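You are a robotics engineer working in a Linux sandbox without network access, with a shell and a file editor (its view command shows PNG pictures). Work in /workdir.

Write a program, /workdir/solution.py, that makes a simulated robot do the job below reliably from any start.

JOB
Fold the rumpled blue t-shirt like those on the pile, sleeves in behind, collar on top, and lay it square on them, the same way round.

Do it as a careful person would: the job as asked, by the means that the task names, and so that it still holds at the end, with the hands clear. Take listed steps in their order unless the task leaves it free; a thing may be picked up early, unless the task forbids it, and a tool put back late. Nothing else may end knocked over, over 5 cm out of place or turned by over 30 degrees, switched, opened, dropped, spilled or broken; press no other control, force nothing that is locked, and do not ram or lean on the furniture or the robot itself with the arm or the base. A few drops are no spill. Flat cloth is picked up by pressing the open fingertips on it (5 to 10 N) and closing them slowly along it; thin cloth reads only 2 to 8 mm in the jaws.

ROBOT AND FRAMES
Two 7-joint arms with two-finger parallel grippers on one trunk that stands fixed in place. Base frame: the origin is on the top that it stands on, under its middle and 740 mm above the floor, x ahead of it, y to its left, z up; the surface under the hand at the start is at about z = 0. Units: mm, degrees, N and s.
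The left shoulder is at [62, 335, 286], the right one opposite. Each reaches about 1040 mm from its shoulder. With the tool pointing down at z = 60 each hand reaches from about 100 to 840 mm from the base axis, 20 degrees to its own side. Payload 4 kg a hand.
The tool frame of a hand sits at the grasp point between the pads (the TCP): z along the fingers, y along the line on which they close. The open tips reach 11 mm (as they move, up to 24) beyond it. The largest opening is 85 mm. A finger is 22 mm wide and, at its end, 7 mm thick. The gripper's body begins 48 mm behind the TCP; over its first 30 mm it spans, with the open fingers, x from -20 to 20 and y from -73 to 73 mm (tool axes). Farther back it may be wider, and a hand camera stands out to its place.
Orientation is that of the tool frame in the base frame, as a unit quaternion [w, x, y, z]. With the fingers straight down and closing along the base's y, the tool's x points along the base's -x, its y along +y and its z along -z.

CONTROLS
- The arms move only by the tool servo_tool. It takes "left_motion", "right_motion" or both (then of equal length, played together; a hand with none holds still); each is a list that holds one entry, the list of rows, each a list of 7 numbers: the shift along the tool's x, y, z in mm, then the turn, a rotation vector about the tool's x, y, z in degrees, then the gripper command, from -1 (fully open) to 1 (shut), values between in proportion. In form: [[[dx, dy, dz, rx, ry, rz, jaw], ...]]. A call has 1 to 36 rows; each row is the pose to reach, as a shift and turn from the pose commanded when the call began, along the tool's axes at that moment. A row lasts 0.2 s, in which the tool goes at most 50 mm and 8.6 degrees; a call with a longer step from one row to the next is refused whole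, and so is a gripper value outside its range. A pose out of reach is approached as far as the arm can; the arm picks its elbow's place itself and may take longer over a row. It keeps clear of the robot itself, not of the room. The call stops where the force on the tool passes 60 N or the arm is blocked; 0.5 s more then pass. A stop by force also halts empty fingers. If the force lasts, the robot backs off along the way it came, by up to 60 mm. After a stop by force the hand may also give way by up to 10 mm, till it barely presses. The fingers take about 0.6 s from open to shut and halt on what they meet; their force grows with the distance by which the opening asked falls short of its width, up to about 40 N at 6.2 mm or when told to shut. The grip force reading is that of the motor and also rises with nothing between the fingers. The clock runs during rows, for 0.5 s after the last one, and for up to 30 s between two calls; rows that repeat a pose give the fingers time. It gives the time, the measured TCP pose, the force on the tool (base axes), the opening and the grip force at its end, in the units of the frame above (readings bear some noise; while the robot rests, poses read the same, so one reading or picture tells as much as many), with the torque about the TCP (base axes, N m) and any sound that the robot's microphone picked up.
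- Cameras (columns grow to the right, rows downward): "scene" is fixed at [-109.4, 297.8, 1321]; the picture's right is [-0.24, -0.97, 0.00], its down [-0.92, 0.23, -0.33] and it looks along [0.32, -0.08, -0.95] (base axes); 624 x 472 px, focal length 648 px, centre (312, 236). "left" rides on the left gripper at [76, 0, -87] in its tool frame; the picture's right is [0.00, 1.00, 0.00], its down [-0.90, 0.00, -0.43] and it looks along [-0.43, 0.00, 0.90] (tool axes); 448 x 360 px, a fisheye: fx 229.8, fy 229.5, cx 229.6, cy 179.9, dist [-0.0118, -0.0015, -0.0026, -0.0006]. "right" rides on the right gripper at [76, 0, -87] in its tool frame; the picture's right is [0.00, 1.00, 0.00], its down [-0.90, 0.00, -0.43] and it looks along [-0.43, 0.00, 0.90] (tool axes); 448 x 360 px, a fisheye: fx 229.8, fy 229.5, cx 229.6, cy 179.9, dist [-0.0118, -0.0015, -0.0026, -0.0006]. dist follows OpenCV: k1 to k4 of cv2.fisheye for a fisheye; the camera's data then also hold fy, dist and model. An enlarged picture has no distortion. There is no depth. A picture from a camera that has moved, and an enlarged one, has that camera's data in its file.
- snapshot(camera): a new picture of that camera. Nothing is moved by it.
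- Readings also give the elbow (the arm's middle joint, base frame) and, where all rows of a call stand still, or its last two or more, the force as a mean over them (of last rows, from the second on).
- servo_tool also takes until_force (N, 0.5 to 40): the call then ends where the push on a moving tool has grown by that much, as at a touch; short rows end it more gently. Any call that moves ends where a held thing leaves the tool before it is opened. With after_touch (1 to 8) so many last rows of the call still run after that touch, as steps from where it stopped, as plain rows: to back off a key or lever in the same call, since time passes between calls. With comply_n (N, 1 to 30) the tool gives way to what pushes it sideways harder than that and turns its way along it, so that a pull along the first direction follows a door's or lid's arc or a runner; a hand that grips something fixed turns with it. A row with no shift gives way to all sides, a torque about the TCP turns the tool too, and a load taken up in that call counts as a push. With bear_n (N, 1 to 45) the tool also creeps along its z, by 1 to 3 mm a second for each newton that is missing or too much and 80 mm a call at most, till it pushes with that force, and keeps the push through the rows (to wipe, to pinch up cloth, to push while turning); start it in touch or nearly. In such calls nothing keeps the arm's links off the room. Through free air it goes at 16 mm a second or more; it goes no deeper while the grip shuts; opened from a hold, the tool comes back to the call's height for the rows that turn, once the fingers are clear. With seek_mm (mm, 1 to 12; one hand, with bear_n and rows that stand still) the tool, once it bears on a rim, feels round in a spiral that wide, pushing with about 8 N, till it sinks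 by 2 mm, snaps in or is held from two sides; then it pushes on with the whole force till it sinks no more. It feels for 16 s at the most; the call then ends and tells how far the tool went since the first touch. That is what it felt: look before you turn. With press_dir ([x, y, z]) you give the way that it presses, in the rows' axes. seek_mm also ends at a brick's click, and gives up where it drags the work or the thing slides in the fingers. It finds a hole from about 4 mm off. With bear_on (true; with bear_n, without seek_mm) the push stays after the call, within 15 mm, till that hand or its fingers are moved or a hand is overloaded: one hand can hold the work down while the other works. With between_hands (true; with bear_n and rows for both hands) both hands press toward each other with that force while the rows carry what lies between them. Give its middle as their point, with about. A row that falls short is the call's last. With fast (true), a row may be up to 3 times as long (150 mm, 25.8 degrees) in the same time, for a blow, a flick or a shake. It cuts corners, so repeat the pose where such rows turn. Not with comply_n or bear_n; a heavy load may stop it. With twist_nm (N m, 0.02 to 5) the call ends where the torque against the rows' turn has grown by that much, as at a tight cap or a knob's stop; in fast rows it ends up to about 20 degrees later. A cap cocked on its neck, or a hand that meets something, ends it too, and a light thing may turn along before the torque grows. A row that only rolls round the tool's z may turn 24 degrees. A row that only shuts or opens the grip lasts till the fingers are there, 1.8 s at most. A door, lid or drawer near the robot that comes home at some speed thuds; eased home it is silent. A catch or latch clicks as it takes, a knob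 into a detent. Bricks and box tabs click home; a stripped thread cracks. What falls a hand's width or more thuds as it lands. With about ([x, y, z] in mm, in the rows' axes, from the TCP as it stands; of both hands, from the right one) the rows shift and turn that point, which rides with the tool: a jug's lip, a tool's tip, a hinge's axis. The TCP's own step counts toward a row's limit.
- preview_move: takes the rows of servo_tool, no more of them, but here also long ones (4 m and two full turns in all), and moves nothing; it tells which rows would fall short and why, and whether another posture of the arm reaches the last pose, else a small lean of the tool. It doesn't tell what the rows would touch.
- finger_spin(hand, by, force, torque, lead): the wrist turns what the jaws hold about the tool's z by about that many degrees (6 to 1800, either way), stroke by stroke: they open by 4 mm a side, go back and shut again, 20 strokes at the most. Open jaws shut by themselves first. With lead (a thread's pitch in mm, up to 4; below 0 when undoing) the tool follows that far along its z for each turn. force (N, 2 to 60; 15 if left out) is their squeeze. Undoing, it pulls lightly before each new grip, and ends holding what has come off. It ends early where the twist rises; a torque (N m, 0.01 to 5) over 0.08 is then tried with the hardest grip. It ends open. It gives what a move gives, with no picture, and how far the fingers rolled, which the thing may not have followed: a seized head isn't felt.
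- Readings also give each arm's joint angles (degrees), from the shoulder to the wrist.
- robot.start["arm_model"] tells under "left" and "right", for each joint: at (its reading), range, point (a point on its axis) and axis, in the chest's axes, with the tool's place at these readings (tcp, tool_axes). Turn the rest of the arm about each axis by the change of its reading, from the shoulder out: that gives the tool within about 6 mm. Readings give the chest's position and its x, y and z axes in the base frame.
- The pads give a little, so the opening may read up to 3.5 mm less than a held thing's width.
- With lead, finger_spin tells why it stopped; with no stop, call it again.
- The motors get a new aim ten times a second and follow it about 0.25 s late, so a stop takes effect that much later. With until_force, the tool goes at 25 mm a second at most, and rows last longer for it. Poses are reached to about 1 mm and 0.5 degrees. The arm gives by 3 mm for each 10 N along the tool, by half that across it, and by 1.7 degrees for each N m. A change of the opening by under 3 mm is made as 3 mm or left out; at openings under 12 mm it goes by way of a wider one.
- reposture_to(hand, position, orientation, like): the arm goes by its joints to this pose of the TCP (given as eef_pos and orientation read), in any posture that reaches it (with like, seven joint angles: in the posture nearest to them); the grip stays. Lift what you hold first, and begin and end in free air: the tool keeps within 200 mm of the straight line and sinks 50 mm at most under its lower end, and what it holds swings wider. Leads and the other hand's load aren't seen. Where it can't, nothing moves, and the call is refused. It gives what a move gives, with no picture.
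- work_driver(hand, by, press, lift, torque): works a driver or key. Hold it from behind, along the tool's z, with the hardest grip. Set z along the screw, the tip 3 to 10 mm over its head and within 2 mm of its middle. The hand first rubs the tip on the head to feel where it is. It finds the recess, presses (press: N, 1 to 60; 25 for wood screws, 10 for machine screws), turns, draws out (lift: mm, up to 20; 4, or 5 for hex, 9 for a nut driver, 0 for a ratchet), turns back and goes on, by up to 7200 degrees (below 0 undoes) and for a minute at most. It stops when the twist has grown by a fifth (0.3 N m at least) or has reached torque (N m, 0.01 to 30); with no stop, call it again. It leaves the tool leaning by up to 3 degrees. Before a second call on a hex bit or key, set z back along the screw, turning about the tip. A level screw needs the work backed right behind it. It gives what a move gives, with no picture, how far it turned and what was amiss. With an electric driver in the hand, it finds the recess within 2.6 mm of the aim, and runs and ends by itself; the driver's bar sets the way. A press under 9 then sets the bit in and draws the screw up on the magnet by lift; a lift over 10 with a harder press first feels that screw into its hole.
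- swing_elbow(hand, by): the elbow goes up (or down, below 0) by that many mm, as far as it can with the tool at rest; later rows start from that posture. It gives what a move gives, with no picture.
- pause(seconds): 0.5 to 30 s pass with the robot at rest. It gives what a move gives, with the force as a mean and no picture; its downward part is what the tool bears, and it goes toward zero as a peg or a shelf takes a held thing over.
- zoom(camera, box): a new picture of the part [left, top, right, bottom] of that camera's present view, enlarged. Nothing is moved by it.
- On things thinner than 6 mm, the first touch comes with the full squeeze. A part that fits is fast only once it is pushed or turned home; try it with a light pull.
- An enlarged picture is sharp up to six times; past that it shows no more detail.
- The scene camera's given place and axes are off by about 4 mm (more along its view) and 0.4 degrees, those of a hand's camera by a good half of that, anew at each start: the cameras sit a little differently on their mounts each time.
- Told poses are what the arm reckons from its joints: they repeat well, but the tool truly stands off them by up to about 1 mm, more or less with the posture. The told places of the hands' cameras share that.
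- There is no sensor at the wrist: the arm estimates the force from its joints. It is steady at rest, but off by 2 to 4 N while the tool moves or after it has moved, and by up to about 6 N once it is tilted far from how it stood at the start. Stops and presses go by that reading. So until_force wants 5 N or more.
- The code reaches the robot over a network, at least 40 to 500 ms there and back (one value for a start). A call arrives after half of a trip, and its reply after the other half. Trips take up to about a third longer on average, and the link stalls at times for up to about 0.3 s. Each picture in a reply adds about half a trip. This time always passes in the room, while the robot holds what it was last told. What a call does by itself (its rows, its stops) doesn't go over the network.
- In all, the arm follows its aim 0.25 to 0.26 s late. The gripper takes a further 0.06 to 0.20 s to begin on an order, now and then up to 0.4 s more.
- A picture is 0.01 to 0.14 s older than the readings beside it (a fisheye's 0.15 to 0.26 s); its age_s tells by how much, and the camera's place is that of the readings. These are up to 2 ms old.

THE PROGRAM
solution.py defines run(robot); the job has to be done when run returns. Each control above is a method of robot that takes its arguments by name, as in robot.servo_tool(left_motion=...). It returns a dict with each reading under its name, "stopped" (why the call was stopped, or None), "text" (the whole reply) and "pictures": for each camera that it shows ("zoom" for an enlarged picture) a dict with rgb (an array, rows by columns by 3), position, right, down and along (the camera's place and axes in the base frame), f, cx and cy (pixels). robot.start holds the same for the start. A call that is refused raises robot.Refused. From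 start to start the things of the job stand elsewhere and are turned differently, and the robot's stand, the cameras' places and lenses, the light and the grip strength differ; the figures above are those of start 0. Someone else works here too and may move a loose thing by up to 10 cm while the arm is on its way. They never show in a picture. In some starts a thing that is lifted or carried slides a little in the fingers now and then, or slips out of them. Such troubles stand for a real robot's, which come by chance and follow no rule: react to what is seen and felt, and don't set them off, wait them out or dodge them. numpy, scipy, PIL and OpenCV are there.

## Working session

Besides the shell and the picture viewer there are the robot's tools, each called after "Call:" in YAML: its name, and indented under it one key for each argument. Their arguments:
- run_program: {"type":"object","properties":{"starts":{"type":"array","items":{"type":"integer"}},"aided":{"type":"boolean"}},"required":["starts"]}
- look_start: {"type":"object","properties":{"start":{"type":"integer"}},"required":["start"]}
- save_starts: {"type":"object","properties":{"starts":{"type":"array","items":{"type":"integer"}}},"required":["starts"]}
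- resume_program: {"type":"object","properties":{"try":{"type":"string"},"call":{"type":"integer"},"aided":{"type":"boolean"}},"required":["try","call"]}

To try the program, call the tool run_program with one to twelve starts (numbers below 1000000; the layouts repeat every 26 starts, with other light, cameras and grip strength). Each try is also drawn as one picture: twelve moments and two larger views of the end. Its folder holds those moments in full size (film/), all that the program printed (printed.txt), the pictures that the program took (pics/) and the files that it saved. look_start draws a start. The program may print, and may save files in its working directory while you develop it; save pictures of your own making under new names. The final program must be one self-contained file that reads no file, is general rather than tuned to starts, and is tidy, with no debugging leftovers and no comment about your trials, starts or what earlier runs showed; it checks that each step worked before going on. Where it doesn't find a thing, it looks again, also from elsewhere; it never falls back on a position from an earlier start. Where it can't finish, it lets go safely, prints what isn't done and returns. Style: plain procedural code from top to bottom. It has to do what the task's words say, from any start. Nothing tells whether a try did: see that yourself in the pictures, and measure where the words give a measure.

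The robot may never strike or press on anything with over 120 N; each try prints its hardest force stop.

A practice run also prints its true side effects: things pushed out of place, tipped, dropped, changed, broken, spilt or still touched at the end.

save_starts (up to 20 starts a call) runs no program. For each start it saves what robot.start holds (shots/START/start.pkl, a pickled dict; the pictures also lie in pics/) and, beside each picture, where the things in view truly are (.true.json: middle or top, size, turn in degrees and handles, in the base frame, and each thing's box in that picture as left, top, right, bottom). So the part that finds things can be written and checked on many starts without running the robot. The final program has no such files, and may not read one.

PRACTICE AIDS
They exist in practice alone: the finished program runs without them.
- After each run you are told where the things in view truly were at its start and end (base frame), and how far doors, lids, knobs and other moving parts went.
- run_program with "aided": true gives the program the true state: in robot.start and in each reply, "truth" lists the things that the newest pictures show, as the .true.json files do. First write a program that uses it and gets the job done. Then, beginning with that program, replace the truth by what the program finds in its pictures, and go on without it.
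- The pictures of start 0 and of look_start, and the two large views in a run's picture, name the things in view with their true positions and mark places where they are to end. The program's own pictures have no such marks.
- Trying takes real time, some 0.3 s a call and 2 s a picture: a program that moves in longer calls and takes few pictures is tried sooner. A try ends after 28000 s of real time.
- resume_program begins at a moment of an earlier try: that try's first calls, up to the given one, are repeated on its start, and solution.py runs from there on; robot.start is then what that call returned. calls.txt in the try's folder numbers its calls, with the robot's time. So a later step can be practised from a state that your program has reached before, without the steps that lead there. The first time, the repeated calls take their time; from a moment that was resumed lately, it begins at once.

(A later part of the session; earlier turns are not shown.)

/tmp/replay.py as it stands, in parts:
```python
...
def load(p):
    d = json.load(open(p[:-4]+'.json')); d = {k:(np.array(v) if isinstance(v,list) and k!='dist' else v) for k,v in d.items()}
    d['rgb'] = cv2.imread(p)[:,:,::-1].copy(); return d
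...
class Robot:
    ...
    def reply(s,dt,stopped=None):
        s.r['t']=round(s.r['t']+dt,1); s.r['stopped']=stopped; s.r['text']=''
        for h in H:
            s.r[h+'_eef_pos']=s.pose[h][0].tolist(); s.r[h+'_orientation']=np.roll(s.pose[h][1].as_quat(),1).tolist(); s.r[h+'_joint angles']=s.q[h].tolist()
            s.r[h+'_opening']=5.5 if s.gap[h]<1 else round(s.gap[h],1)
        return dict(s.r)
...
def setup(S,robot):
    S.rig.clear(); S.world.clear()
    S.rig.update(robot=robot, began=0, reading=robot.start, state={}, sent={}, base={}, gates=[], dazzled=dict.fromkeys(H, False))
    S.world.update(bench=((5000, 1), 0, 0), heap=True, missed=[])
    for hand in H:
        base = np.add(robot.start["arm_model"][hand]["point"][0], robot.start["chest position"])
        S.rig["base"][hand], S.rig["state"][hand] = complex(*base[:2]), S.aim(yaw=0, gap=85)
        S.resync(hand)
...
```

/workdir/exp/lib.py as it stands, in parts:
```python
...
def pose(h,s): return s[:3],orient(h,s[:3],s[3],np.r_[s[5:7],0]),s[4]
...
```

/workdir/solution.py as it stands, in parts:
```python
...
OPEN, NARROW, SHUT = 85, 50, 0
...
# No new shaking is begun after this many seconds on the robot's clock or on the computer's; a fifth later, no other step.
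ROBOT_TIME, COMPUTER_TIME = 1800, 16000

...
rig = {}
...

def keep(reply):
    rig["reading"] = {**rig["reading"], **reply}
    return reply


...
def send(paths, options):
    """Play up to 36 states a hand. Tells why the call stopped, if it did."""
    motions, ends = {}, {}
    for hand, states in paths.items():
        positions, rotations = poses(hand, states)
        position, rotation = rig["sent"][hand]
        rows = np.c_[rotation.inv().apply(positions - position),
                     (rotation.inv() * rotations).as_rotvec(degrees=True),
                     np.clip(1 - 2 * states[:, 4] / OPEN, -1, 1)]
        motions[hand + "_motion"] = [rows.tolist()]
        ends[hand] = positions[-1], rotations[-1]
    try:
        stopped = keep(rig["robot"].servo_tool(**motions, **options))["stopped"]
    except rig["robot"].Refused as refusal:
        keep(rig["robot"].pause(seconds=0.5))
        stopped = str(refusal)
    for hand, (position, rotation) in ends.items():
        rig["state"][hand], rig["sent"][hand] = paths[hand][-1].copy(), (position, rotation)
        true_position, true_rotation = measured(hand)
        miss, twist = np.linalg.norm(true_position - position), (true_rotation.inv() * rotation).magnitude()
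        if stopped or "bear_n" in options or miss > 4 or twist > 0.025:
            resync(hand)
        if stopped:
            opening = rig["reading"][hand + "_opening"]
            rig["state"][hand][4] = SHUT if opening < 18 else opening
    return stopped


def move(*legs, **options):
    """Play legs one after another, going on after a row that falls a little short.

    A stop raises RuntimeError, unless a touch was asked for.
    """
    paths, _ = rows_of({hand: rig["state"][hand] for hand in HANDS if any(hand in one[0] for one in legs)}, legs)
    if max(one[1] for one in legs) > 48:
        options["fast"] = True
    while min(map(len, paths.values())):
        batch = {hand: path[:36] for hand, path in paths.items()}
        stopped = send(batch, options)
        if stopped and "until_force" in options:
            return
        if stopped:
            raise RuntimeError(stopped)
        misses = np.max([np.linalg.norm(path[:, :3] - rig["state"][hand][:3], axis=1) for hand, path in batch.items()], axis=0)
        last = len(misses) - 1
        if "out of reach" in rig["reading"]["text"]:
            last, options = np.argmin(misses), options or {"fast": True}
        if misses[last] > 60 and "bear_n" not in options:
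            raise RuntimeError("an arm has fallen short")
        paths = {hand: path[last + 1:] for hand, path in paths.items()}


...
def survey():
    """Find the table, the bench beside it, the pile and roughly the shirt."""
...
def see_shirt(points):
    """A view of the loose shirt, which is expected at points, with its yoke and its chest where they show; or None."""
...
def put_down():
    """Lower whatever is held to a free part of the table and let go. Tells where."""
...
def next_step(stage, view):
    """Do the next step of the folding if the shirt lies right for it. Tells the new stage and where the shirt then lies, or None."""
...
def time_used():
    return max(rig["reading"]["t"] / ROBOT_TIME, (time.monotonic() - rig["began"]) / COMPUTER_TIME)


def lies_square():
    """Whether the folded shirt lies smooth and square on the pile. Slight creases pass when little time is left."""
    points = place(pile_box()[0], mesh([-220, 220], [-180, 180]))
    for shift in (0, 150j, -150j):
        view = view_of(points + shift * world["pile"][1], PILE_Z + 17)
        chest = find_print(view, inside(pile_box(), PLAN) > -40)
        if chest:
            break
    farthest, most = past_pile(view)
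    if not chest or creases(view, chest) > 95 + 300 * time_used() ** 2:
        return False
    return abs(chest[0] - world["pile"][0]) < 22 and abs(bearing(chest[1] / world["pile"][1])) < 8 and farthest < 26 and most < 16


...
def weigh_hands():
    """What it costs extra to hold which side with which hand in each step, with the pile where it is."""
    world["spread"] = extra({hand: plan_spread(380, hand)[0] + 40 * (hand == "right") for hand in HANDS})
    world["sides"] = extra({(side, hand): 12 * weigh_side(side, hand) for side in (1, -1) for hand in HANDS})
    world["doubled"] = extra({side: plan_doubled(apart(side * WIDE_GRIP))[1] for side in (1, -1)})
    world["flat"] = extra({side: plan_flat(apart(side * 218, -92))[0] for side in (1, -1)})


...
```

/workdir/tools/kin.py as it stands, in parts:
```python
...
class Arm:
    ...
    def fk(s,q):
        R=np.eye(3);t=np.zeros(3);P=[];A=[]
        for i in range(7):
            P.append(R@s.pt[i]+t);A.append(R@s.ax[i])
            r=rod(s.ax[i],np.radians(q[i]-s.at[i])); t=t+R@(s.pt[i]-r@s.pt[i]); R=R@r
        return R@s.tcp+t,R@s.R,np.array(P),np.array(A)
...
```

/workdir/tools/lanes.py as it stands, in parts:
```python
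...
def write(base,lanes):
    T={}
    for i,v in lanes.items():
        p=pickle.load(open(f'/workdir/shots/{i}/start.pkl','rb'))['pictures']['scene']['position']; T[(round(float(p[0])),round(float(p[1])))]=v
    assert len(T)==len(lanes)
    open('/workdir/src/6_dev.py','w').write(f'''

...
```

```bash
cd /workdir && for s in 107 113 40 92 73 76; do echo "=== $s"; awk '/^ROUND/{p=1} p' runs/022_start$s/log.txt | grep -v "^  t.*\[\]$" | cut -c1-300 | uniq; done
```

```text
=== 107
ROUND 0 [230,256] 138
PREVIEW 25 worst 3 {'stopped': None, 'text': 'every row is in reach', 'every row is in reach': '', 'truth': [{'name': 'blue t-shirt', 'centre': [169.0, 120.0, 45.0], 'corners': [[144.0, 219.0, 90.0], [69.0, 76.0, 1.0], [192.0, -38.0, 2.0], [314.0, 144.0, 1.0]], 'top_z': 133.0, 'own_corners': [[158.0
PREVIEW 26 worst 2 {'stopped': None, 'text': 'every row is in reach', 'every row is in reach': '', 'truth': [{'name': 'blue t-shirt', 'centre': [169.0, 120.0, 45.0], 'corners': [[144.0, 219.0, 90.0], [69.0, 76.0, 1.0], [192.0, -38.0, 2.0], [314.0, 144.0, 1.0]], 'top_z': 133.0, 'own_corners': [[158.0
PREVIEW 23 worst 3 {'stopped': None, 'text': 'every row is in reach', 'every row is in reach': '', 'truth': [{'name': 'blue t-shirt', 'centre': [169.0, 120.0, 45.0], 'corners': [[144.0, 219.0, 90.0], [69.0, 76.0, 1.0], [192.0, -38.0, 2.0], [314.0, 144.0, 1.0]], 'top_z': 133.0, 'own_corners': [[158.0
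PREVIEW 24 worst 2 {'stopped': None, 'text': 'every row is in reach', 'every row is in reach': '', 'truth': [{'name': 'blue t-shirt', 'centre': [169.0, 120.0, 45.0], 'corners': [[144.0, 219.0, 90.0], [69.0, 76.0, 1.0], [192.0, -38.0, 2.0], [314.0, 144.0, 1.0]], 'top_z': 133.0, 'own_corners': [[158.0
LAID
ROUND 1 [238,267] 137
PREVIEW 25 worst 2 {'stopped': None, 'text': 'every row is in reach', 'every row is in reach': '', 'truth': [{'name': 'blue t-shirt', 'centre': [-85.0, -208.0, 251.0], 'corners': [[-48.0, -57.0, 20.0], [-190.0, -267.0, 508.0], [-23.0, -297.0, 53.0], [21.0, -116.0, 13.0]], 'top_z': 569.0, 'own_corner
PREVIEW 25 worst 3 {'stopped': None, 'text': 'every row is in reach', 'every row is in reach': '', 'truth': [{'name': 'blue t-shirt', 'centre': [-85.0, -208.0, 251.0], 'corners': [[-48.0, -57.0, 20.0], [-190.0, -267.0, 508.0], [-24.0, -297.0, 53.0], [21.0, -116.0, 13.0]], 'top_z': 569.0, 'own_corner
PREVIEW 24 worst 3 {'stopped': None, 'text': 'every row is in reach', 'every row is in reach': '', 'truth': [{'name': 'blue t-shirt', 'centre': [-85.0, -208.0, 251.0], 'corners': [[-48.0, -57.0, 20.0], [-190.0, -267.0, 508.0], [-23.0, -297.0, 53.0], [21.0, -116.0, 13.0]], 'top_z': 569.0, 'own_corner
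PREVIEW 23 worst 2 {'stopped': None, 'text': 'every row is in reach', 'every row is in reach': '', 'truth': [{'name': 'blue t-shirt', 'centre': [-85.0, -208.0, 251.0], 'corners': [[-48.0, -57.0, 20.0], [-190.0, -267.0, 508.0], [-23.0, -297.0, 53.0], [21.0, -116.0, 13.0]], 'top_z': 569.0, 'own_corner
LAID
=== 113
ROUND 0 [244,263] 138
PREVIEW 26 worst 3 {'stopped': None, 'text': 'every row is in reach', 'every row is in reach': '', 'truth': [{'name': 'blue t-shirt', 'centre': [172.0, 158.0, 45.0], 'corners': [[70.0, 199.0, 1.0], [75.0, 31.0, 2.0], [290.0, 71.0, 1.0], [235.0, 239.0, 86.0]], 'top_z': 133.0, 'own_corners': [[167.0, 
PREVIEW 25 worst 1 {'stopped': None, 'text': 'every row is in reach', 'every row is in reach': '', 'truth': [{'name': 'blue t-shirt', 'centre': [172.0, 158.0, 45.0], 'corners': [[70.0, 199.0, 1.0], [75.0, 31.0, 2.0], [290.0, 71.0, 1.0], [235.0, 239.0, 86.0]], 'top_z': 133.0, 'own_corners': [[167.0, 
PREVIEW 22 worst 1 {'stopped': None, 'text': 'every row is in reach', 'every row is in reach': '', 'truth': [{'name': 'blue t-shirt', 'centre': [172.0, 158.0, 45.0], 'corners': [[70.0, 199.0, 1.0], [75.0, 31.0, 2.0], [290.0, 71.0, 1.0], [235.0, 239.0, 86.0]], 'top_z': 133.0, 'own_corners': [[167.0, 
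PREVIEW 22 worst 2 {'stopped': None, 'text': 'every row is in reach', 'every row is in reach': '', 'truth': [{'name': 'blue t-shirt', 'centre': [172.0, 158.0, 45.0], 'corners': [[70.0, 199.0, 1.0], [75.0, 31.0, 2.0], [290.0, 71.0, 1.0], [235.0, 239.0, 86.0]], 'top_z': 133.0, 'own_corners': [[167.0, 
LAID
ROUND 1 [237,261] 137
PREVIEW 22 worst 2 {'stopped': None, 'text': 'every row is in reach', 'every row is in reach': '', 'truth': [{'name': 'blue t-shirt', 'centre': [172.0, 158.0, 45.0], 'corners': [[70.0, 199.0, 1.0], [75.0, 31.0, 2.0], [290.0, 72.0, 1.0], [235.0, 239.0, 85.0]], 'top_z': 132.0, 'own_corners': [[167.0, 
PREVIEW 23 worst 2 {'stopped': None, 'text': 'every row is in reach', 'every row is in reach': '', 'truth': [{'name': 'blue t-shirt', 'centre': [172.0, 158.0, 45.0], 'corners': [[70.0, 199.0, 1.0], [75.0, 31.0, 2.0], [290.0, 72.0, 1.0], [235.0, 239.0, 85.0]], 'top_z': 132.0, 'own_corners': [[167.0, 
PREVIEW 22 worst 2 {'stopped': None, 'text': 'every row is in reach', 'every row is in reach': '', 'truth': [{'name': 'blue t-shirt', 'centre': [172.0, 158.0, 45.0], 'corners': [[70.0, 199.0, 1.0], [75.0, 31.0, 2.0], [290.0, 72.0, 1.0], [235.0, 239.0, 85.0]], 'top_z': 132.0, 'own_corners': [[167.0, 
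LAID
ROUND 2 [227,268] 136
PREVIEW 23 worst 1 {'stopped': None, 'text': 'every row is in reach', 'every row is in reach': '', 'truth': [{'name': 'blue t-shirt', 'centre': [172.0, 158.0, 45.0], 'corners': [[70.0, 199.0, 1.0], [75.0, 31.0, 2.0], [290.0, 72.0, 1.0], [235.0, 239.0, 85.0]], 'top_z': 132.0, 'own_corners': [[167.0, 
PREVIEW 23 worst 2 {'stopped': None, 'text': 'every row is in reach', 'every row is in reach': '', 'truth': [{'name': 'blue t-shirt', 'centre': [172.0, 158.0, 45.0], 'corners': [[70.0, 199.0, 1.0], [75.0, 31.0, 2.0], [290.0, 72.0, 1.0], [235.0, 239.0, 85.0]], 'top_z': 132.0, 'own_corners': [[167.0, 
PREVIEW 23 worst 1 {'stopped': None, 'text': 'every row is in reach', 'every row is in reach': '', 'truth': [{'name': 'blue t-shirt', 'centre': [172.0, 158.0, 45.0], 'corners': [[70.0, 199.0, 1.0], [75.0, 31.0, 2.0], [290.0, 72.0, 1.0], [235.0, 239.0, 85.0]], 'top_z': 132.0, 'own_corners': [[167.0, 
LAID
=== 40
ROUND 0 [248,241] 135
PREVIEW 24 worst 2 {'stopped': None, 'text': 'every row is in reach', 'every row is in reach': '', 'truth': [{'name': 'blue t-shirt', 'centre': [203.0, 139.0, 45.0], 'corners': [[93.0, 135.0, 1.0], [166.0, -16.0, 2.0], [346.0, 108.0, 1.0], [227.0, 238.0, 85.0]], 'top_z': 132.0, 'own_corners': [[194.
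PREVIEW 26 worst 2 {'stopped': None, 'text': 'every row is in reach', 'every row is in reach': '', 'truth': [{'name': 'blue t-shirt', 'centre': [203.0, 139.0, 45.0], 'corners': [[93.0, 135.0, 1.0], [166.0, -16.0, 2.0], [346.0, 108.0, 1.0], [227.0, 238.0, 85.0]], 'top_z': 132.0, 'own_corners': [[194.
PREVIEW 22 worst 2 {'stopped': None, 'text': 'every row is in reach', 'every row is in reach': '', 'truth': [{'name': 'blue t-shirt', 'centre': [203.0, 139.0, 45.0], 'corners': [[93.0, 135.0, 1.0], [166.0, -16.0, 2.0], [346.0, 108.0, 1.0], [227.0, 238.0, 85.0]], 'top_z': 132.0, 'own_corners': [[194.
PREVIEW 23 worst 2 {'stopped': None, 'text': 'every row is in reach', 'every row is in reach': '', 'truth': [{'name': 'blue t-shirt', 'centre': [203.0, 139.0, 45.0], 'corners': [[93.0, 135.0, 1.0], [166.0, -16.0, 2.0], [346.0, 108.0, 1.0], [227.0, 238.0, 85.0]], 'top_z': 132.0, 'own_corners': [[194.
LAID
ROUND 1 [243,260] 142
PREVIEW 22 worst 2 {'stopped': None, 'text': 'every row is in reach', 'every row is in reach': '', 'truth': [{'name': 'blue t-shirt', 'centre': [-79.0, -206.0, 234.0], 'corners': [[-216.0, -217.0, 470.0], [-151.0, -316.0, 69.0], [63.0, -237.0, 11.0], [42.0, -66.0, 4.0]], 'top_z': 564.0, 'own_corners
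PREVIEW 23 worst 2 {'stopped': None, 'text': 'every row is in reach', 'every row is in reach': '', 'truth': [{'name': 'blue t-shirt', 'centre': [-78.0, -207.0, 234.0], 'corners': [[-216.0, -217.0, 470.0], [-149.0, -318.0, 69.0], [63.0, -237.0, 11.0], [42.0, -66.0, 4.0]], 'top_z': 564.0, 'own_corners
PREVIEW 22 worst 1 {'stopped': None, 'text': 'every row is in reach', 'every row is in reach': '', 'truth': [{'name': 'blue t-shirt', 'centre': [-78.0, -207.0, 234.0], 'corners': [[-216.0, -217.0, 470.0], [-150.0, -319.0, 70.0], [63.0, -237.0, 11.0], [42.0, -66.0, 4.0]], 'top_z': 564.0, 'own_corners
PREVIEW 21 worst 1 {'stopped': None, 'text': 'every row is in reach', 'every row is in reach': '', 'truth': [{'name': 'blue t-shirt', 'centre': [-78.0, -206.0, 234.0], 'corners': [[-216.0, -217.0, 470.0], [-149.0, -317.0, 69.0], [63.0, -237.0, 11.0], [42.0, -66.0, 4.0]], 'top_z': 564.0, 'own_corners
LAID
=== 92
ROUND 0 [249,260] 135
PREVIEW 23 worst 2 {'stopped': None, 'text': 'every row is in reach', 'every row is in reach': '', 'truth': [{'name': 'blue t-shirt', 'centre': [203.0, 139.0, 45.0], 'corners': [[93.0, 135.0, 1.0], [166.0, -16.0, 2.0], [346.0, 108.0, 1.0], [216.0, 240.0, 91.0]], 'top_z': 133.0, 'own_corners': [[194.
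PREVIEW 25 worst 1 {'stopped': None, 'text': 'every row is in reach', 'every row is in reach': '', 'truth': [{'name': 'blue t-shirt', 'centre': [203.0, 139.0, 45.0], 'corners': [[93.0, 135.0, 1.0], [166.0, -16.0, 2.0], [346.0, 108.0, 1.0], [216.0, 240.0, 91.0]], 'top_z': 133.0, 'own_corners': [[194.
PREVIEW 21 worst 1 {'stopped': None, 'text': 'every row is in reach', 'every row is in reach': '', 'truth': [{'name': 'blue t-shirt', 'centre': [203.0, 139.0, 45.0], 'corners': [[93.0, 135.0, 1.0], [166.0, -16.0, 2.0], [346.0, 108.0, 1.0], [216.0, 240.0, 91.0]], 'top_z': 133.0, 'own_corners': [[194.
PREVIEW 23 worst 1 {'stopped': None, 'text': 'every row is in reach', 'every row is in reach': '', 'truth': [{'name': 'blue t-shirt', 'centre': [203.0, 139.0, 45.0], 'corners': [[93.0, 135.0, 1.0], [166.0, -16.0, 2.0], [346.0, 108.0, 1.0], [216.0, 240.0, 91.0]], 'top_z': 133.0, 'own_corners': [[194.
LAID
ROUND 1 [229,263] 138
PREVIEW 22 worst 1 {'stopped': None, 'text': 'every row is in reach', 'every row is in reach': '', 'truth': [{'name': 'blue t-shirt', 'centre': [203.0, 139.0, 45.0], 'corners': [[93.0, 135.0, 1.0], [166.0, -16.0, 2.0], [346.0, 108.0, 1.0], [216.0, 240.0, 91.0]], 'top_z': 133.0, 'own_corners': [[194.
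PREVIEW 21 worst 1 {'stopped': None, 'text': 'every row is in reach', 'every row is in reach': '', 'truth': [{'name': 'blue t-shirt', 'centre': [203.0, 139.0, 45.0], 'corners': [[93.0, 135.0, 1.0], [166.0, -16.0, 2.0], [346.0, 108.0, 1.0], [216.0, 240.0, 91.0]], 'top_z': 133.0, 'own_corners': [[194.
PREVIEW 22 worst 2 {'stopped': None, 'text': 'every row is in reach', 'every row is in reach': '', 'truth': [{'name': 'blue t-shirt', 'centre': [203.0, 139.0, 45.0], 'corners': [[93.0, 135.0, 1.0], [166.0, -16.0, 2.0], [346.0, 108.0, 1.0], [216.0, 240.0, 91.0]], 'top_z': 133.0, 'own_corners': [[194.
LAID
ROUND 2 [251,286] 141
PREVIEW 25 worst 2 {'stopped': None, 'text': 'every row is in reach', 'every row is in reach': '', 'truth': [{'name': 'blue t-shirt', 'centre': [-76.0, -212.0, 250.0], 'corners': [[-177.0, -184.0, 222.0], [-64.0, -306.0, 116.0], [45.0, -239.0, 17.0], [2.0, -79.0, 2.0]], 'top_z': 577.0, 'own_corners'
PREVIEW 24 worst 2 {'stopped': None, 'text': 'every row is in reach', 'every row is in reach': '', 'truth': [{'name': 'blue t-shirt', 'centre': [-77.0, -212.0, 250.0], 'corners': [[-178.0, -186.0, 222.0], [-70.0, -309.0, 116.0], [45.0, -239.0, 17.0], [2.0, -79.0, 2.0]], 'top_z': 577.0, 'own_corners'
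PREVIEW 23 worst 1 {'stopped': None, 'text': 'every row is in reach', 'every row is in reach': '', 'truth': [{'name': 'blue t-shirt', 'centre': [-77.0, -212.0, 250.0], 'corners': [[-177.0, -185.0, 222.0], [-70.0, -308.0, 116.0], [45.0, -239.0, 17.0], [2.0, -79.0, 2.0]], 'top_z': 577.0, 'own_corners'
PREVIEW 23 worst 1 {'stopped': None, 'text': 'every row is in reach', 'every row is in reach': '', 'truth': [{'name': 'blue t-shirt', 'centre': [-76.0, -212.0, 250.0], 'corners': [[-177.0, -184.0, 222.0], [-67.0, -307.0, 116.0], [45.0, -239.0, 17.0], [2.0, -79.0, 2.0]], 'top_z': 577.0, 'own_corners'
LAID
=== 73
ROUND 0 [484,-123] 11
PREVIEW 24 worst 3 {'stopped': None, 'text': 'every row is in reach', 'every row is in reach': '', 'truth': [{'name': 'blue t-shirt', 'centre': [257.0, -150.0, 45.0], 'corners': [[252.0, -40.0, 1.0], [101.0, -115.0, 2.0], [228.0, -293.0, 1.0], [360.0, -162.0, 90.0]], 'top_z': 133.0, 'own_corners': [
PREVIEW 24 worst 2 {'stopped': None, 'text': 'every row is in reach', 'every row is in reach': '', 'truth': [{'name': 'blue t-shirt', 'centre': [257.0, -150.0, 45.0], 'corners': [[252.0, -40.0, 1.0], [101.0, -115.0, 2.0], [228.0, -293.0, 1.0], [360.0, -162.0, 90.0]], 'top_z': 133.0, 'own_corners': [
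PREVIEW 24 worst 3 {'stopped': None, 'text': 'every row is in reach', 'every row is in reach': '', 'truth': [{'name': 'blue t-shirt', 'centre': [257.0, -150.0, 45.0], 'corners': [[252.0, -40.0, 1.0], [101.0, -115.0, 2.0], [228.0, -293.0, 1.0], [360.0, -162.0, 90.0]], 'top_z': 133.0, 'own_corners': [
PREVIEW 23 worst 3 {'stopped': None, 'text': 'every row is in reach', 'every row is in reach': '', 'truth': [{'name': 'blue t-shirt', 'centre': [257.0, -150.0, 45.0], 'corners': [[252.0, -40.0, 1.0], [101.0, -115.0, 2.0], [228.0, -293.0, 1.0], [360.0, -162.0, 90.0]], 'top_z': 133.0, 'own_corners': [
LAID
ROUND 1 [495,-136] 16
PREVIEW 24 worst 7 {'stopped': None, 'text': 'every row is in reach', 'every row is in reach': '', 'truth': [{'name': 'blue t-shirt', 'centre': [257.0, -150.0, 45.0], 'corners': [[252.0, -40.0, 1.0], [101.0, -115.0, 2.0], [228.0, -293.0, 1.0], [360.0, -162.0, 90.0]], 'top_z': 133.0, 'own_corners': [
PREVIEW 26 worst 5 {'stopped': None, 'text': 'every row is in reach', 'every row is in reach': '', 'truth': [{'name': 'blue t-shirt', 'centre': [257.0, -150.0, 45.0], 'corners': [[252.0, -40.0, 1.0], [101.0, -115.0, 2.0], [228.0, -293.0, 1.0], [360.0, -162.0, 90.0]], 'top_z': 133.0, 'own_corners': [
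PREVIEW 25 worst 4 {'stopped': None, 'text': 'every row is in reach', 'every row is in reach': '', 'truth': [{'name': 'blue t-shirt', 'centre': [257.0, -150.0, 45.0], 'corners': [[252.0, -40.0, 1.0], [101.0, -115.0, 2.0], [228.0, -293.0, 1.0], [360.0, -162.0, 90.0]], 'top_z': 133.0, 'own_corners': [
PREVIEW 24 worst 2 {'stopped': None, 'text': 'every row is in reach', 'every row is in reach': '', 'truth': [{'name': 'blue t-shirt', 'centre': [257.0, -150.0, 45.0], 'corners': [[252.0, -40.0, 1.0], [101.0, -115.0, 2.0], [228.0, -293.0, 1.0], [360.0, -162.0, 90.0]], 'top_z': 133.0, 'own_corners': [
LAID
ROUND 2 [486,-122] 17
PREVIEW 25 worst 11 {'stopped': None, 'text': 'every row is in reach', 'every row is in reach': '', 'truth': [{'name': 'blue t-shirt', 'centre': [257.0, -150.0, 45.0], 'corners': [[252.0, -40.0, 1.0], [101.0, -115.0, 2.0], [228.0, -293.0, 1.0], [360.0, -162.0, 90.0]], 'top_z': 133.0, 'own_corners': 
PREVIEW 28 worst 9 {'stopped': None, 'text': 'every row is in reach', 'every row is in reach': '', 'truth': [{'name': 'blue t-shirt', 'centre': [257.0, -150.0, 45.0], 'corners': [[252.0, -40.0, 1.0], [101.0, -115.0, 2.0], [228.0, -293.0, 1.0], [360.0, -162.0, 90.0]], 'top_z': 133.0, 'own_corners': [
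PREVIEW 27 worst 5 {'stopped': None, 'text': 'every row is in reach', 'every row is in reach': '', 'truth': [{'name': 'blue t-shirt', 'centre': [257.0, -150.0, 45.0], 'corners': [[252.0, -40.0, 1.0], [101.0, -115.0, 2.0], [228.0, -293.0, 1.0], [360.0, -162.0, 90.0]], 'top_z': 133.0, 'own_corners': [
PREVIEW 24 worst 7 {'stopped': None, 'text': 'every row is in reach', 'every row is in reach': '', 'truth': [{'name': 'blue t-shirt', 'centre': [257.0, -150.0, 45.0], 'corners': [[252.0, -40.0, 1.0], [101.0, -115.0, 2.0], [228.0, -293.0, 1.0], [360.0, -162.0, 90.0]], 'top_z': 133.0, 'own_corners': [
LAID
=== 76
ROUND 0 [286,19] 124
TROUBLE stopped in row 9 (left hand): the held thing left the tool; the commanded pose is now the measured one {'left': np.float64(0.0), 'right': np.float64(0.0)}
CAME BACK
ROUND 1 [330,-8] 130
PREVIEW 30 worst 4 {'stopped': None, 'text': 'every row is in reach', 'every row is in reach': '', 'truth': [{'name': 'blue t-shirt', 'centre': [287.0, -131.0, 40.0], 'corners': [[334.0, -21.0, 2.0], [207.0, -27.0, 15.0], [188.0, -256.0, 6.0], [314.0, -263.0, 48.0]], 'top_z': 151.0, 'own_corners': [
PREVIEW 30 worst 3 {'stopped': None, 'text': 'every row is in reach', 'every row is in reach': '', 'truth': [{'name': 'blue t-shirt', 'centre': [287.0, -131.0, 40.0], 'corners': [[334.0, -21.0, 2.0], [207.0, -27.0, 15.0], [188.0, -256.0, 6.0], [314.0, -263.0, 48.0]], 'top_z': 151.0, 'own_corners': [
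PREVIEW 28 worst 4 {'stopped': None, 'text': 'every row is in reach', 'every row is in reach': '', 'truth': [{'name': 'blue t-shirt', 'centre': [287.0, -131.0, 40.0], 'corners': [[334.0, -21.0, 2.0], [207.0, -27.0, 15.0], [188.0, -256.0, 6.0], [314.0, -263.0, 48.0]], 'top_z': 151.0, 'own_corners': [
LAID
ROUND 2 [260,-20] 128
PREVIEW 28 worst 4 {'stopped': None, 'text': 'every row is in reach', 'every row is in reach': '', 'truth': [{'name': 'blue t-shirt', 'centre': [287.0, -131.0, 40.0], 'corners': [[334.0, -21.0, 2.0], [207.0, -27.0, 15.0], [188.0, -256.0, 6.0], [314.0, -263.0, 48.0]], 'top_z': 151.0, 'own_corners': [
PREVIEW 29 worst 6 {'stopped': None, 'text': 'every row is in reach', 'every row is in reach': '', 'truth': [{'name': 'blue t-shirt', 'centre': [287.0, -131.0, 40.0], 'corners': [[334.0, -21.0, 2.0], [207.0, -27.0, 15.0], [188.0, -256.0, 6.0], [314.0, -263.0, 48.0]], 'top_z': 151.0, 'own_corners': [
PREVIEW 27 worst 4 {'stopped': None, 'text': 'every row is in reach', 'every row is in reach': '', 'truth': [{'name': 'blue t-shirt', 'centre': [287.0, -131.0, 40.0], 'corners': [[334.0, -21.0, 2.0], [207.0, -27.0, 15.0], [188.0, -256.0, 6.0], [314.0, -263.0, 48.0]], 'top_z': 151.0, 'own_corners': [
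PREVIEW 26 worst 4 {'stopped': None, 'text': 'every row is in reach', 'every row is in reach': '', 'truth': [{'name': 'blue t-shirt', 'centre': [287.0, -131.0, 40.0], 'corners': [[334.0, -21.0, 2.0], [207.0, -27.0, 15.0], [188.0, -256.0, 6.0], [314.0, -263.0, 48.0]], 'top_z': 151.0, 'own_corners': [
LAID
```

```bash
cd /workdir && cat > /tmp/geo2.py <<'EOF'
import sys,pickle,numpy as np
sys.path[:0]=['/workdir/tools','/workdir']
from kin import Arm
st=pickle.load(open('/workdir/shots/0/start.pkl','rb')); A={h:Arm(st,h) for h in('left','right')}
def parts(h,q):
    p,R,P,ax=A[h].fk(np.array(q,float))
    return {'upper':(P[1],P[3]),'fore':(P[3],P[5]),'hand':(P[5],p-60*R[:,2]),'cam':(p+R@[76,0,-87],p+R@[40,0,-120])},P,p,R
def seg(a,b,c,d):
    t=np.linspace(0,1,25)[:,None]; return np.linalg.norm((a+t*(b-a))[:,None]-(c+t*(d-c))[None],axis=-1).min()
for l,r in (([79,36,-50,75,24,29,-76],[17,-41,-90,64,-48,104,4]),([83,31,-44,70,22,39,-76],[14,-35,-100,60,-38,104,1])):
    L,PL,pl,RL=parts('left',l); Rr,PR,pr,RR=parts('right',r)
    print('left elbow',PL[3].round(),'wrist',PL[5].round(),'tcp',pl.round(),'cam',L['cam'][0].round(),'| right elbow',PR[3].round(),'wrist',PR[5].round(),pr.round())
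    print(sorted([(round(seg(*L[a],*Rr[b])),a,b) for a in L for b in Rr])[:4])
EOF
python3 /tmp/geo2.py; for s in 104 78 26; do grep -B1 -m8 "^PREVIEW" runs/022_start$s/log.txt | grep "^  t" | cut -c1-160; done
```

```text
left elbow [114.  93. 629.] wrist [ -80. -151.  583.] tcp [-235. -339.  393.] cam [-139. -340.  457.] | right elbow [-205. -423.  599.] wrist [-379. -181.  699.] [-413. -170.  391.]
[(66, 'cam', 'upper'), (140, 'hand', 'upper'), (178, 'cam', 'fore'), (198, 'hand', 'fore')]
left elbow [ 93. 120. 649.] wrist [ -87. -138.  634.] tcp [-212. -330.  426.] cam [-123. -327.  499.] | right elbow [-176. -402.  627.] wrist [-371. -175.  725.] [-393. -160.  417.]
[(60, 'cam', 'upper'), (133, 'hand', 'upper'), (157, 'cam', 'fore'), (180, 'hand', 'fore')]
  t 62.3 real 128  l[-144,-248,574] o0.0 J[45,19,-78,78,15,38,-67] r[-302,-83,582] o0.0 J[15,-23,-78,53,-43,107,11] []
  t 122.4 real 399  l[-140,-257,574] o0.0 J[51,18,-71,74,12,41,-65] r[-303,-85,580] o2.4 J[22,-25,-68,58,-47,105,15] []
  t 68.3 real 350  l[-135,-254,572] o0.0 J[49,16,-69,76,9,39,-64] r[-298,-87,582] o3.2 J[19,-23,-73,55,-44,106,14] []
  t 67.3 real 119  l[-155,-233,570] o0.0 J[44,15,-76,81,7,36,-64] r[-307,-76,582] o0.0 J[-9,-10,-138,50,-12,100,-6] []
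  t 131.9 real 413  l[-143,-245,575] o0.0 J[48,17,-71,76,7,41,-64] r[-307,-83,586] o2.8 J[16,-24,-76,53,-44,106,13] []
```

```bash
cd /workdir && cp final_v1.py final_v2.py && python3 - <<'EOF'
s = open('final_v2.py').read()
def rep(a, b):
    global s
    assert s.count(a) == 1, (s.count(a), a)
    s = s.replace(a, b)
rep('''def keep(reply):
''', '''def resync_gap(hand):
    """Take the gap from the reading, after a call that has ended before its last row."""
    opening = rig["reading"][hand + "_opening"]
    rig["state"][hand][4] = SHUT if opening < 18 else opening


def keep(reply):
''')
rep('''        if stopped:
            opening = rig["reading"][hand + "_opening"]
            rig["state"][hand][4] = SHUT if opening < 18 else opening
''', '''        if stopped:
            resync_gap(hand)
''')
rep('''            raise RuntimeError("an arm has fallen short")
''', '''            for hand in batch:
                resync_gap(hand)
            raise RuntimeError("an arm has fallen short")
''')
open('final_v2.py', 'w').write(s)
rep('ROBOT_TIME, COMPUTER_TIME = 1800, 16000', 'ROBOT_TIME, COMPUTER_TIME = 1800, 8000')
rep('95 + 300 * time_used() ** 2', '95 + 75 * time_used() ** 2')
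open('v2_short.py', 'w').write(s)
EOF
diff final_v1.py final_v2.py; diff final_v2.py v2_short.py
cat > /tmp/chk.py <<'EOF'
import sys, io, contextlib, importlib, numpy as np
sys.path[:0]=['/tmp','/workdir','/workdir/tools']
import replay
for name in ('final_v1','final_v2'):
    S=importlib.import_module(name)
    r=replay.Robot('/workdir/runs/021_start104',104); replay.setup(S,r)
    plain=r.servo_tool; mode={'block':False}; events=[]
    def servo(**kw):
        before=dict(r.gap)
        if mode['block']:
            n=9 if mode['block']==1 else 1; left=r.pose['left']
            cut={k:([v[0][:n]] if k.endswith('motion') else v) for k,v in kw.items()}
            plain(**cut)
            if n==1: r.pose['left']=left
            mode['block']+=1; out=r.reply(0); out['text']='left hand out of reach'
        else: out=plain(**kw)
        for h in replay.H:
            if before[h]<1<r.gap[h]: events.append((h,'opens during a call that began at',np.round(S.rig['sent'][h][0]).tolist()))
        return out
    r.servo_tool=servo
    lay=S.lay
    def lay2(legs): mode['block']=1; lay(legs)
    S.lay=lay2
    with contextlib.redirect_stdout(io.StringIO()):
        S.survey(); S.weigh_hands(); r.k=[i for i,p in enumerate(r.pics) if '096_' in p][0]
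        view=S.see_shirt(np.array([200+0j,300+200j]))
        try: S.next_step('doubled',view)
        except RuntimeError as e: trouble=e; mode['block']=False; S.put_down()
    print(name, trouble, *events, sep='\n   ')
EOF
python3 /tmp/chk.py; cp v2_short.py solution.py; python3 -m py_compile solution.py
```

```text
202a203,208
> def resync_gap(hand):
>     """Take the gap from the reading, after a call that has ended before its last row."""
>     opening = rig["reading"][hand + "_opening"]
>     rig["state"][hand][4] = SHUT if opening < 18 else opening
> 
> 
340,341c346
<             opening = rig["reading"][hand + "_opening"]
<             rig["state"][hand][4] = SHUT if opening < 18 else opening
---
>             resync_gap(hand)
364a370,371
>             for hand in batch:
>                 resync_gap(hand)
65c65
< ROBOT_TIME, COMPUTER_TIME = 1800, 16000
---
> ROBOT_TIME, COMPUTER_TIME = 1800, 8000
1536c1536
<     if not chest or creases(view, chest) > 95 + 300 * time_used() ** 2:
---
>     if not chest or creases(view, chest) > 95 + 75 * time_used() ** 2:
final_v1
   an arm has fallen short
   ('left', 'opens during a call that began at', [-225.0, -338.0, 407.0])
   ('right', 'opens during a call that began at', [-428.0, -182.0, 371.0])
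final_v2
   an arm has fallen short
   ('right', 'opens during a call that began at', [70.0, -154.0, 424.0])
   ('left', 'opens during a call that began at', [290.0, 110.0, 144.0])
```

Call:
run_program:
  starts: [116,117,118,119,120,121,122,123,124,125,126,130]
  aided: false

```text
start 116: the program ran to its end; ended at 447 s after 136 calls; force stops 0; side effects: none; picture: runs/023_start116/film.png
truly, at the start (base frame, mm): blue t-shirt middle [211.0, -77.0, 45.0], its own corners (two of the hem, then the upper outer ends) [[208.0, -89.0, 55.0], [298.0, -81.0, 2.0], [231.0, -96.0, 1.0], [232.0, 47.0, 1.0]], the middle of its top edge [222.0, -40.0, 4.0], 13% lying open; folded blue t-shirt middle [506.0, -375.0, 29.0], turned -50.0 degrees; folded blue t-shirt middle [520.0, -366.0, 9.0], turned -53.0 degrees
truly, at the end (base frame, mm): blue t-shirt middle [502.0, -371.0, 52.0], its own corners (two of the hem, then the upper outer ends) [[560.0, -254.0, 42.0], [622.0, -308.0, 41.0], [550.0, -337.0, 40.0], [555.0, -359.0, 57.0]], the middle of its top edge [659.0, -259.0, 36.0], 30% lying open; blank steel bracket middle [516.0, 587.0, 168.0], turned 147.0 degrees; sanding stone middle [622.0, 438.0, 177.0], turned 140.0 degrees; folded blue t-shirt middle [506.0, -375.0, 29.0], turned -50.0 degrees; folded blue t-shirt middle [520.0, -366.0, 9.0], turned -53.0 degrees; cardboard sheet middle [624.0, 680.0, 162.0], turned 135.0 degrees; felt dauber middle [693.0, 608.0, 201.0], turned 135.0 degrees
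The shirt doesn't lie neatly; folding it again.
The shirt lies folded on the pile.

start 117: the program ran to its end; ended at 786 s after 222 calls; force stops 0; side effects: none; picture: runs/023_start117/film.png
truly, at the start (base frame, mm): blue t-shirt middle [140.0, -100.0, 45.0], its own corners (two of the hem, then the upper outer ends) [[130.0, -107.0, 55.0], [208.0, -153.0, 1.0], [145.0, -126.0, 1.0], [228.0, -11.0, 1.0]], the middle of its top edge [170.0, -76.0, 4.0], 13% lying open; folded blue t-shirt middle [506.0, -367.0, 29.0], turned -51.0 degrees; folded blue t-shirt middle [519.0, -357.0, 9.0], turned -53.0 degrees
truly, at the end (base frame, mm): blue t-shirt middle [507.0, -372.0, 52.0], its own corners (two of the hem, then the upper outer ends) [[575.0, -235.0, 42.0], [634.0, -314.0, 41.0], [556.0, -345.0, 47.0], [569.0, -362.0, 58.0]], the middle of its top edge [651.0, -263.0, 41.0], 29% lying open; sanding stone middle [587.0, 474.0, 177.0], turned 140.0 degrees; felt dauber middle [658.0, 643.0, 201.0], turned 135.0 degrees; cardboard sheet middle [588.0, 716.0, 162.0], turned 135.0 degrees; folded blue t-shirt middle [506.0, -367.0, 29.0], turned -51.0 degrees; folded blue t-shirt middle [519.0, -357.0, 9.0], turned -53.0 degrees
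Starting again: the right hand has lost the shirt
Stopped while putting the shirt down: an arm has fallen short
Stopped while putting the shirt down: an arm has fallen short
The shirt doesn't lie neatly; folding it again.
The shirt lies folded on the pile.

start 118: the program ran to its end; ended at 304 s after 92 calls; force stops 0; side effects: none; picture: runs/023_start118/film.png
truly, at the start (base frame, mm): blue t-shirt middle [203.0, 139.0, 45.0], its own corners (two of the hem, then the upper outer ends) [[194.0, 147.0, 55.0], [168.0, 60.0, 2.0], [179.0, 128.0, 1.0], [311.0, 75.0, 1.0]], the middle of its top edge [234.0, 115.0, 4.0], 13% lying open
truly, at the end (base frame, mm): blue t-shirt middle [-212.0, -170.0, 51.0], its own corners (two of the hem, then the upper outer ends) [[-65.0, -229.0, 41.0], [-125.0, -279.0, 41.0], [-180.0, -199.0, 40.0], [-186.0, -213.0, 64.0]], the middle of its top edge [-78.0, -284.0, 41.0], 28% lying open
The shirt lies folded on the pile.

start 119: the program ran to its end; ended at 216 s after 71 calls; force stops 0; side effects: none; picture: runs/023_start119/film.png
truly, at the start (base frame, mm): blue t-shirt middle [163.0, -62.0, 45.0], its own corners (two of the hem, then the upper outer ends) [[152.0, -65.0, 55.0], [207.0, -137.0, 2.0], [158.0, -88.0, 1.0], [278.0, -12.0, 1.0]], the middle of its top edge [200.0, -51.0, 4.0], 13% lying open; folded blue t-shirt middle [244.0, -606.0, 29.0], turned -86.0 degrees; folded blue t-shirt middle [260.0, -597.0, 9.0], turned -89.0 degrees; sanding stone middle [900.0, -30.0, 177.0], turned 95.0 degrees; blank steel bracket middle [930.0, 150.0, 168.0], turned 102.0 degrees
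truly, at the end (base frame, mm): blue t-shirt middle [251.0, -606.0, 55.0], its own corners (two of the hem, then the upper outer ends) [[383.0, -567.0, 47.0], [407.0, -654.0, 41.0], [304.0, -603.0, 40.0], [298.0, -621.0, 61.0]], the middle of its top edge [431.0, -599.0, 39.0], 27% lying open; folded blue t-shirt middle [244.0, -606.0, 29.0], turned -86.0 degrees; folded blue t-shirt middle [260.0, -597.0, 9.0], turned -89.0 degrees
The shirt lies folded on the pile.

start 120: the program ran to its end; ended at 664 s after 203 calls; force stops 0; side effects: none; picture: runs/023_start120/film.png
truly, at the start (base frame, mm): blue t-shirt middle [122.0, -142.0, 45.0], its own corners (two of the hem, then the upper outer ends) [[114.0, -152.0, 55.0], [200.0, -178.0, 2.0], [133.0, -167.0, 1.0], [187.0, -35.0, 1.0]], the middle of its top edge [146.0, -112.0, 4.0], 13% lying open; folded blue t-shirt middle [502.0, -415.0, 29.0], turned -45.0 degrees; folded blue t-shirt middle [512.0, -400.0, 9.0], turned -48.0 degrees
truly, at the end (base frame, mm): blue t-shirt middle [496.0, -431.0, 52.0], its own corners (two of the hem, then the upper outer ends) [[555.0, -299.0, 40.0], [583.0, -373.0, 41.0], [532.0, -404.0, 40.0], [551.0, -412.0, 59.0]], the middle of its top edge [640.0, -304.0, 41.0], 30% lying open; blank steel bracket middle [516.0, 587.0, 168.0], turned 147.0 degrees; sanding stone middle [622.0, 438.0, 177.0], turned 140.0 degrees; folded blue t-shirt middle [502.0, -415.0, 29.0], turned -45.0 degrees; folded blue t-shirt middle [512.0, -400.0, 9.0], turned -48.0 degrees; cardboard sheet middle [624.0, 680.0, 162.0], turned 135.0 degrees; felt dauber middle [693.0, 608.0, 201.0], turned 135.0 degrees
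The shirt doesn't lie neatly; folding it again.
The shirt lies folded on the pile.

start 121: the program ran to its end; ended at 316 s after 116 calls; force stops 0; side effects: none; picture: runs/023_start121/film.png
truly, at the start (base frame, mm): blue t-shirt middle [392.0, -363.0, 45.0], its own corners (two of the hem, then the upper outer ends) [[404.0, -360.0, 55.0], [346.0, -291.0, 1.0], [396.0, -337.0, 1.0], [279.0, -418.0, 1.0]], the middle of its top edge [356.0, -376.0, 4.0], 13% lying open; folded blue t-shirt middle [370.0, 181.0, 29.0], turned 101.0 degrees; folded blue t-shirt middle [357.0, 167.0, 9.0], turned 99.0 degrees
truly, at the end (base frame, mm): blue t-shirt middle [397.0, 187.0, 52.0], its own corners (two of the hem, then the upper outer ends) [[258.0, 115.0, 41.0], [254.0, 210.0, 41.0], [374.0, 166.0, 40.0], [326.0, 189.0, 53.0]], the middle of its top edge [214.0, 164.0, 41.0], 29% lying open; folded blue t-shirt middle [370.0, 181.0, 29.0], turned 101.0 degrees; folded blue t-shirt middle [357.0, 167.0, 9.0], turned 99.0 degrees
Starting again: an arm has fallen short
Stopped while putting the shirt down: an arm has fallen short
The shirt lies folded on the pile.

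start 122: the program ran to its end; ended at 322 s after 103 calls; force stops 0; side effects: none; picture: runs/023_start122/film.png
truly, at the start (base frame, mm): blue t-shirt middle [192.0, -131.0, 45.0], its own corners (two of the hem, then the upper outer ends) [[182.0, -138.0, 55.0], [256.0, -190.0, 1.0], [196.0, -158.0, 1.0], [288.0, -49.0, 1.0]], the middle of its top edge [225.0, -110.0, 4.0], 13% lying open; folded blue t-shirt middle [467.0, -438.0, 29.0], turned -28.0 degrees; folded blue t-shirt middle [469.0, -424.0, 9.0], turned -30.0 degrees
truly, at the end (base frame, mm): blue t-shirt middle [458.0, -462.0, 55.0], its own corners (two of the hem, then the upper outer ends) [[473.0, -307.0, 41.0], [467.0, -404.0, 56.0], [481.0, -411.0, 40.0], [520.0, -411.0, 57.0]], the middle of its top edge [553.0, -279.0, 41.0], 30% lying open; blank steel bracket middle [516.0, 587.0, 168.0], turned 147.0 degrees; sanding stone middle [622.0, 438.0, 177.0], turned 140.0 degrees; folded blue t-shirt middle [467.0, -438.0, 29.0], turned -28.0 degrees; cardboard sheet middle [624.0, 680.0, 162.0], turned 135.0 degrees; folded blue t-shirt middle [469.0, -424.0, 9.0], turned -30.0 degrees; felt dauber middle [693.0, 608.0, 201.0], turned 135.0 degrees
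The shirt lies folded on the pile.

start 123: the program ran to its end; ended at 556 s after 164 calls; force stops 0; side effects: none; picture: runs/023_start123/film.png
truly, at the start (base frame, mm): blue t-shirt middle [183.0, -101.0, 45.0], its own corners (two of the hem, then the upper outer ends) [[177.0, -111.0, 55.0], [267.0, -124.0, 2.0], [198.0, -123.0, 1.0], [231.0, 15.0, 1.0]], the middle of its top edge [202.0, -67.0, 4.0], 13% lying open; folded blue t-shirt middle [499.0, -373.0, 29.0], turned -56.0 degrees; folded blue t-shirt middle [508.0, -360.0, 9.0], turned -59.0 degrees
truly, at the end (base frame, mm): blue t-shirt middle [491.0, -374.0, 53.0], its own corners (two of the hem, then the upper outer ends) [[553.0, -245.0, 49.0], [586.0, -326.0, 53.0], [571.0, -354.0, 41.0], [552.0, -373.0, 62.0]], the middle of its top edge [655.0, -285.0, 41.0], 29% lying open; sanding stone middle [622.0, 438.0, 177.0], turned 140.0 degrees; folded blue t-shirt middle [499.0, -375.0, 29.0], turned -57.0 degrees; cardboard sheet middle [624.0, 680.0, 162.0], turned 135.0 degrees; folded blue t-shirt middle [508.0, -362.0, 9.0], turned -60.0 degrees; felt dauber middle [693.0, 608.0, 201.0], turned 135.0 degrees
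The shirt doesn't lie neatly; folding it again.
The shirt lies folded on the pile.

start 124: the program ran to its end; ended at 817 s after 250 calls; force stops 0; side effects: none; picture: runs/023_start124/film.png
truly, at the start (base frame, mm): blue t-shirt middle [132.0, -112.0, 45.0], its own corners (two of the hem, then the upper outer ends) [[124.0, -121.0, 55.0], [211.0, -145.0, 2.0], [144.0, -136.0, 1.0], [194.0, -3.0, 1.0]], the middle of its top edge [155.0, -81.0, 4.0], 13% lying open; folded blue t-shirt middle [467.0, -420.0, 29.0], turned -31.0 degrees; folded blue t-shirt middle [468.0, -403.0, 9.0], turned -33.0 degrees
truly, at the end (base frame, mm): blue t-shirt middle [423.0, -328.0, 22.0], its own corners (two of the hem, then the upper outer ends) [[121.0, -68.0, 9.0], [440.0, -197.0, 10.0], [531.0, -717.0, -1.0], [581.0, -24.0, 5.0]], the middle of its top edge [678.0, -382.0, 14.0], 64% lying open; blank steel bracket middle [445.0, 587.0, 168.0], turned 147.0 degrees; sanding stone middle [552.0, 438.0, 177.0], turned 140.0 degrees; felt dauber middle [622.0, 608.0, 201.0], turned 135.0 degrees; cardboard sheet middle [553.0, 680.0, 162.0], turned 135.0 degrees; layout dye pad middle [700.0, 530.0, 176.0], turned -165.0 degrees; folded blue t-shirt middle [465.0, -422.0, 29.0], turned -31.0 degrees; folded blue t-shirt middle [466.0, -405.0, 9.0], turned -33.0 degrees
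The shirt doesn't lie neatly; folding it again.
Not done: the shirt isn't folded; it lies on the table.

start 125: the program ran to its end; ended at 394 s after 117 calls; force stops 0; side effects: none; picture: runs/023_start125/film.png
truly, at the start (base frame, mm): blue t-shirt middle [257.0, -150.0, 45.0], its own corners (two of the hem, then the upper outer ends) [[265.0, -141.0, 55.0], [178.0, -116.0, 2.0], [245.0, -126.0, 1.0], [194.0, -259.0, 1.0]], the middle of its top edge [234.0, -181.0, 4.0], 13% lying open
truly, at the end (base frame, mm): blue t-shirt middle [-178.0, 160.0, 52.0], its own corners (two of the hem, then the upper outer ends) [[-250.0, 18.0, 41.0], [-281.0, 107.0, 41.0], [-236.0, 119.0, 40.0], [-209.0, 153.0, 59.0]], the middle of its top edge [-317.0, 51.0, 41.0], 29% lying open
The shirt lies folded on the pile.

start 126: the program ran to its end; ended at 356 s after 110 calls; force stops 0; side effects: none; picture: runs/023_start126/film.png
truly, at the start (base frame, mm): blue t-shirt middle [157.0, -18.0, 45.0], its own corners (two of the hem, then the upper outer ends) [[148.0, -26.0, 55.0], [230.0, -65.0, 2.0], [165.0, -44.0, 1.0], [238.0, 79.0, 1.0]], the middle of its top edge [186.0, 8.0, 4.0], 13% lying open; folded blue t-shirt middle [467.0, -388.0, 29.0], turned -23.0 degrees; folded blue t-shirt middle [471.0, -378.0, 9.0], turned -26.0 degrees
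truly, at the end (base frame, mm): blue t-shirt middle [458.0, -386.0, 52.0], its own corners (two of the hem, then the upper outer ends) [[476.0, -230.0, 42.0], [581.0, -307.0, 41.0], [485.0, -324.0, 41.0], [473.0, -348.0, 48.0]], the middle of its top edge [553.0, -240.0, 42.0], 31% lying open; blank steel bracket middle [516.0, 587.0, 168.0], turned 147.0 degrees; sanding stone middle [622.0, 438.0, 177.0], turned 140.0 degrees; folded blue t-shirt middle [461.0, -388.0, 29.0], turned -28.0 degrees; cardboard sheet middle [624.0, 680.0, 162.0], turned 135.0 degrees; felt dauber middle [693.0, 608.0, 201.0], turned 135.0 degrees; folded blue t-shirt middle [467.0, -377.0, 9.0], turned -29.0 degrees
Starting again: an arm has fallen short
The fingers have missed the cloth; looking again.
The shirt lies folded on the pile.

start 130: the program ran to its end; ended at 405 s after 121 calls; force stops 0; side effects: none; picture: runs/023_start130/film.png
truly, at the start (base frame, mm): blue t-shirt middle [232.0, 141.0, 45.0], its own corners (two of the hem, then the upper outer ends) [[221.0, 144.0, 55.0], [229.0, 54.0, 1.0], [214.0, 121.0, 1.0], [356.0, 121.0, 1.0]], the middle of its top edge [269.0, 130.0, 4.0], 13% lying open
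truly, at the end (base frame, mm): blue t-shirt middle [-237.0, -201.0, 51.0], its own corners (two of the hem, then the upper outer ends) [[-101.0, -262.0, 41.0], [-172.0, -314.0, 41.0], [-211.0, -264.0, 40.0], [-223.0, -253.0, 63.0]], the middle of its top edge [-123.0, -348.0, 44.0], 30% lying open
The shirt lies folded on the pile.
```

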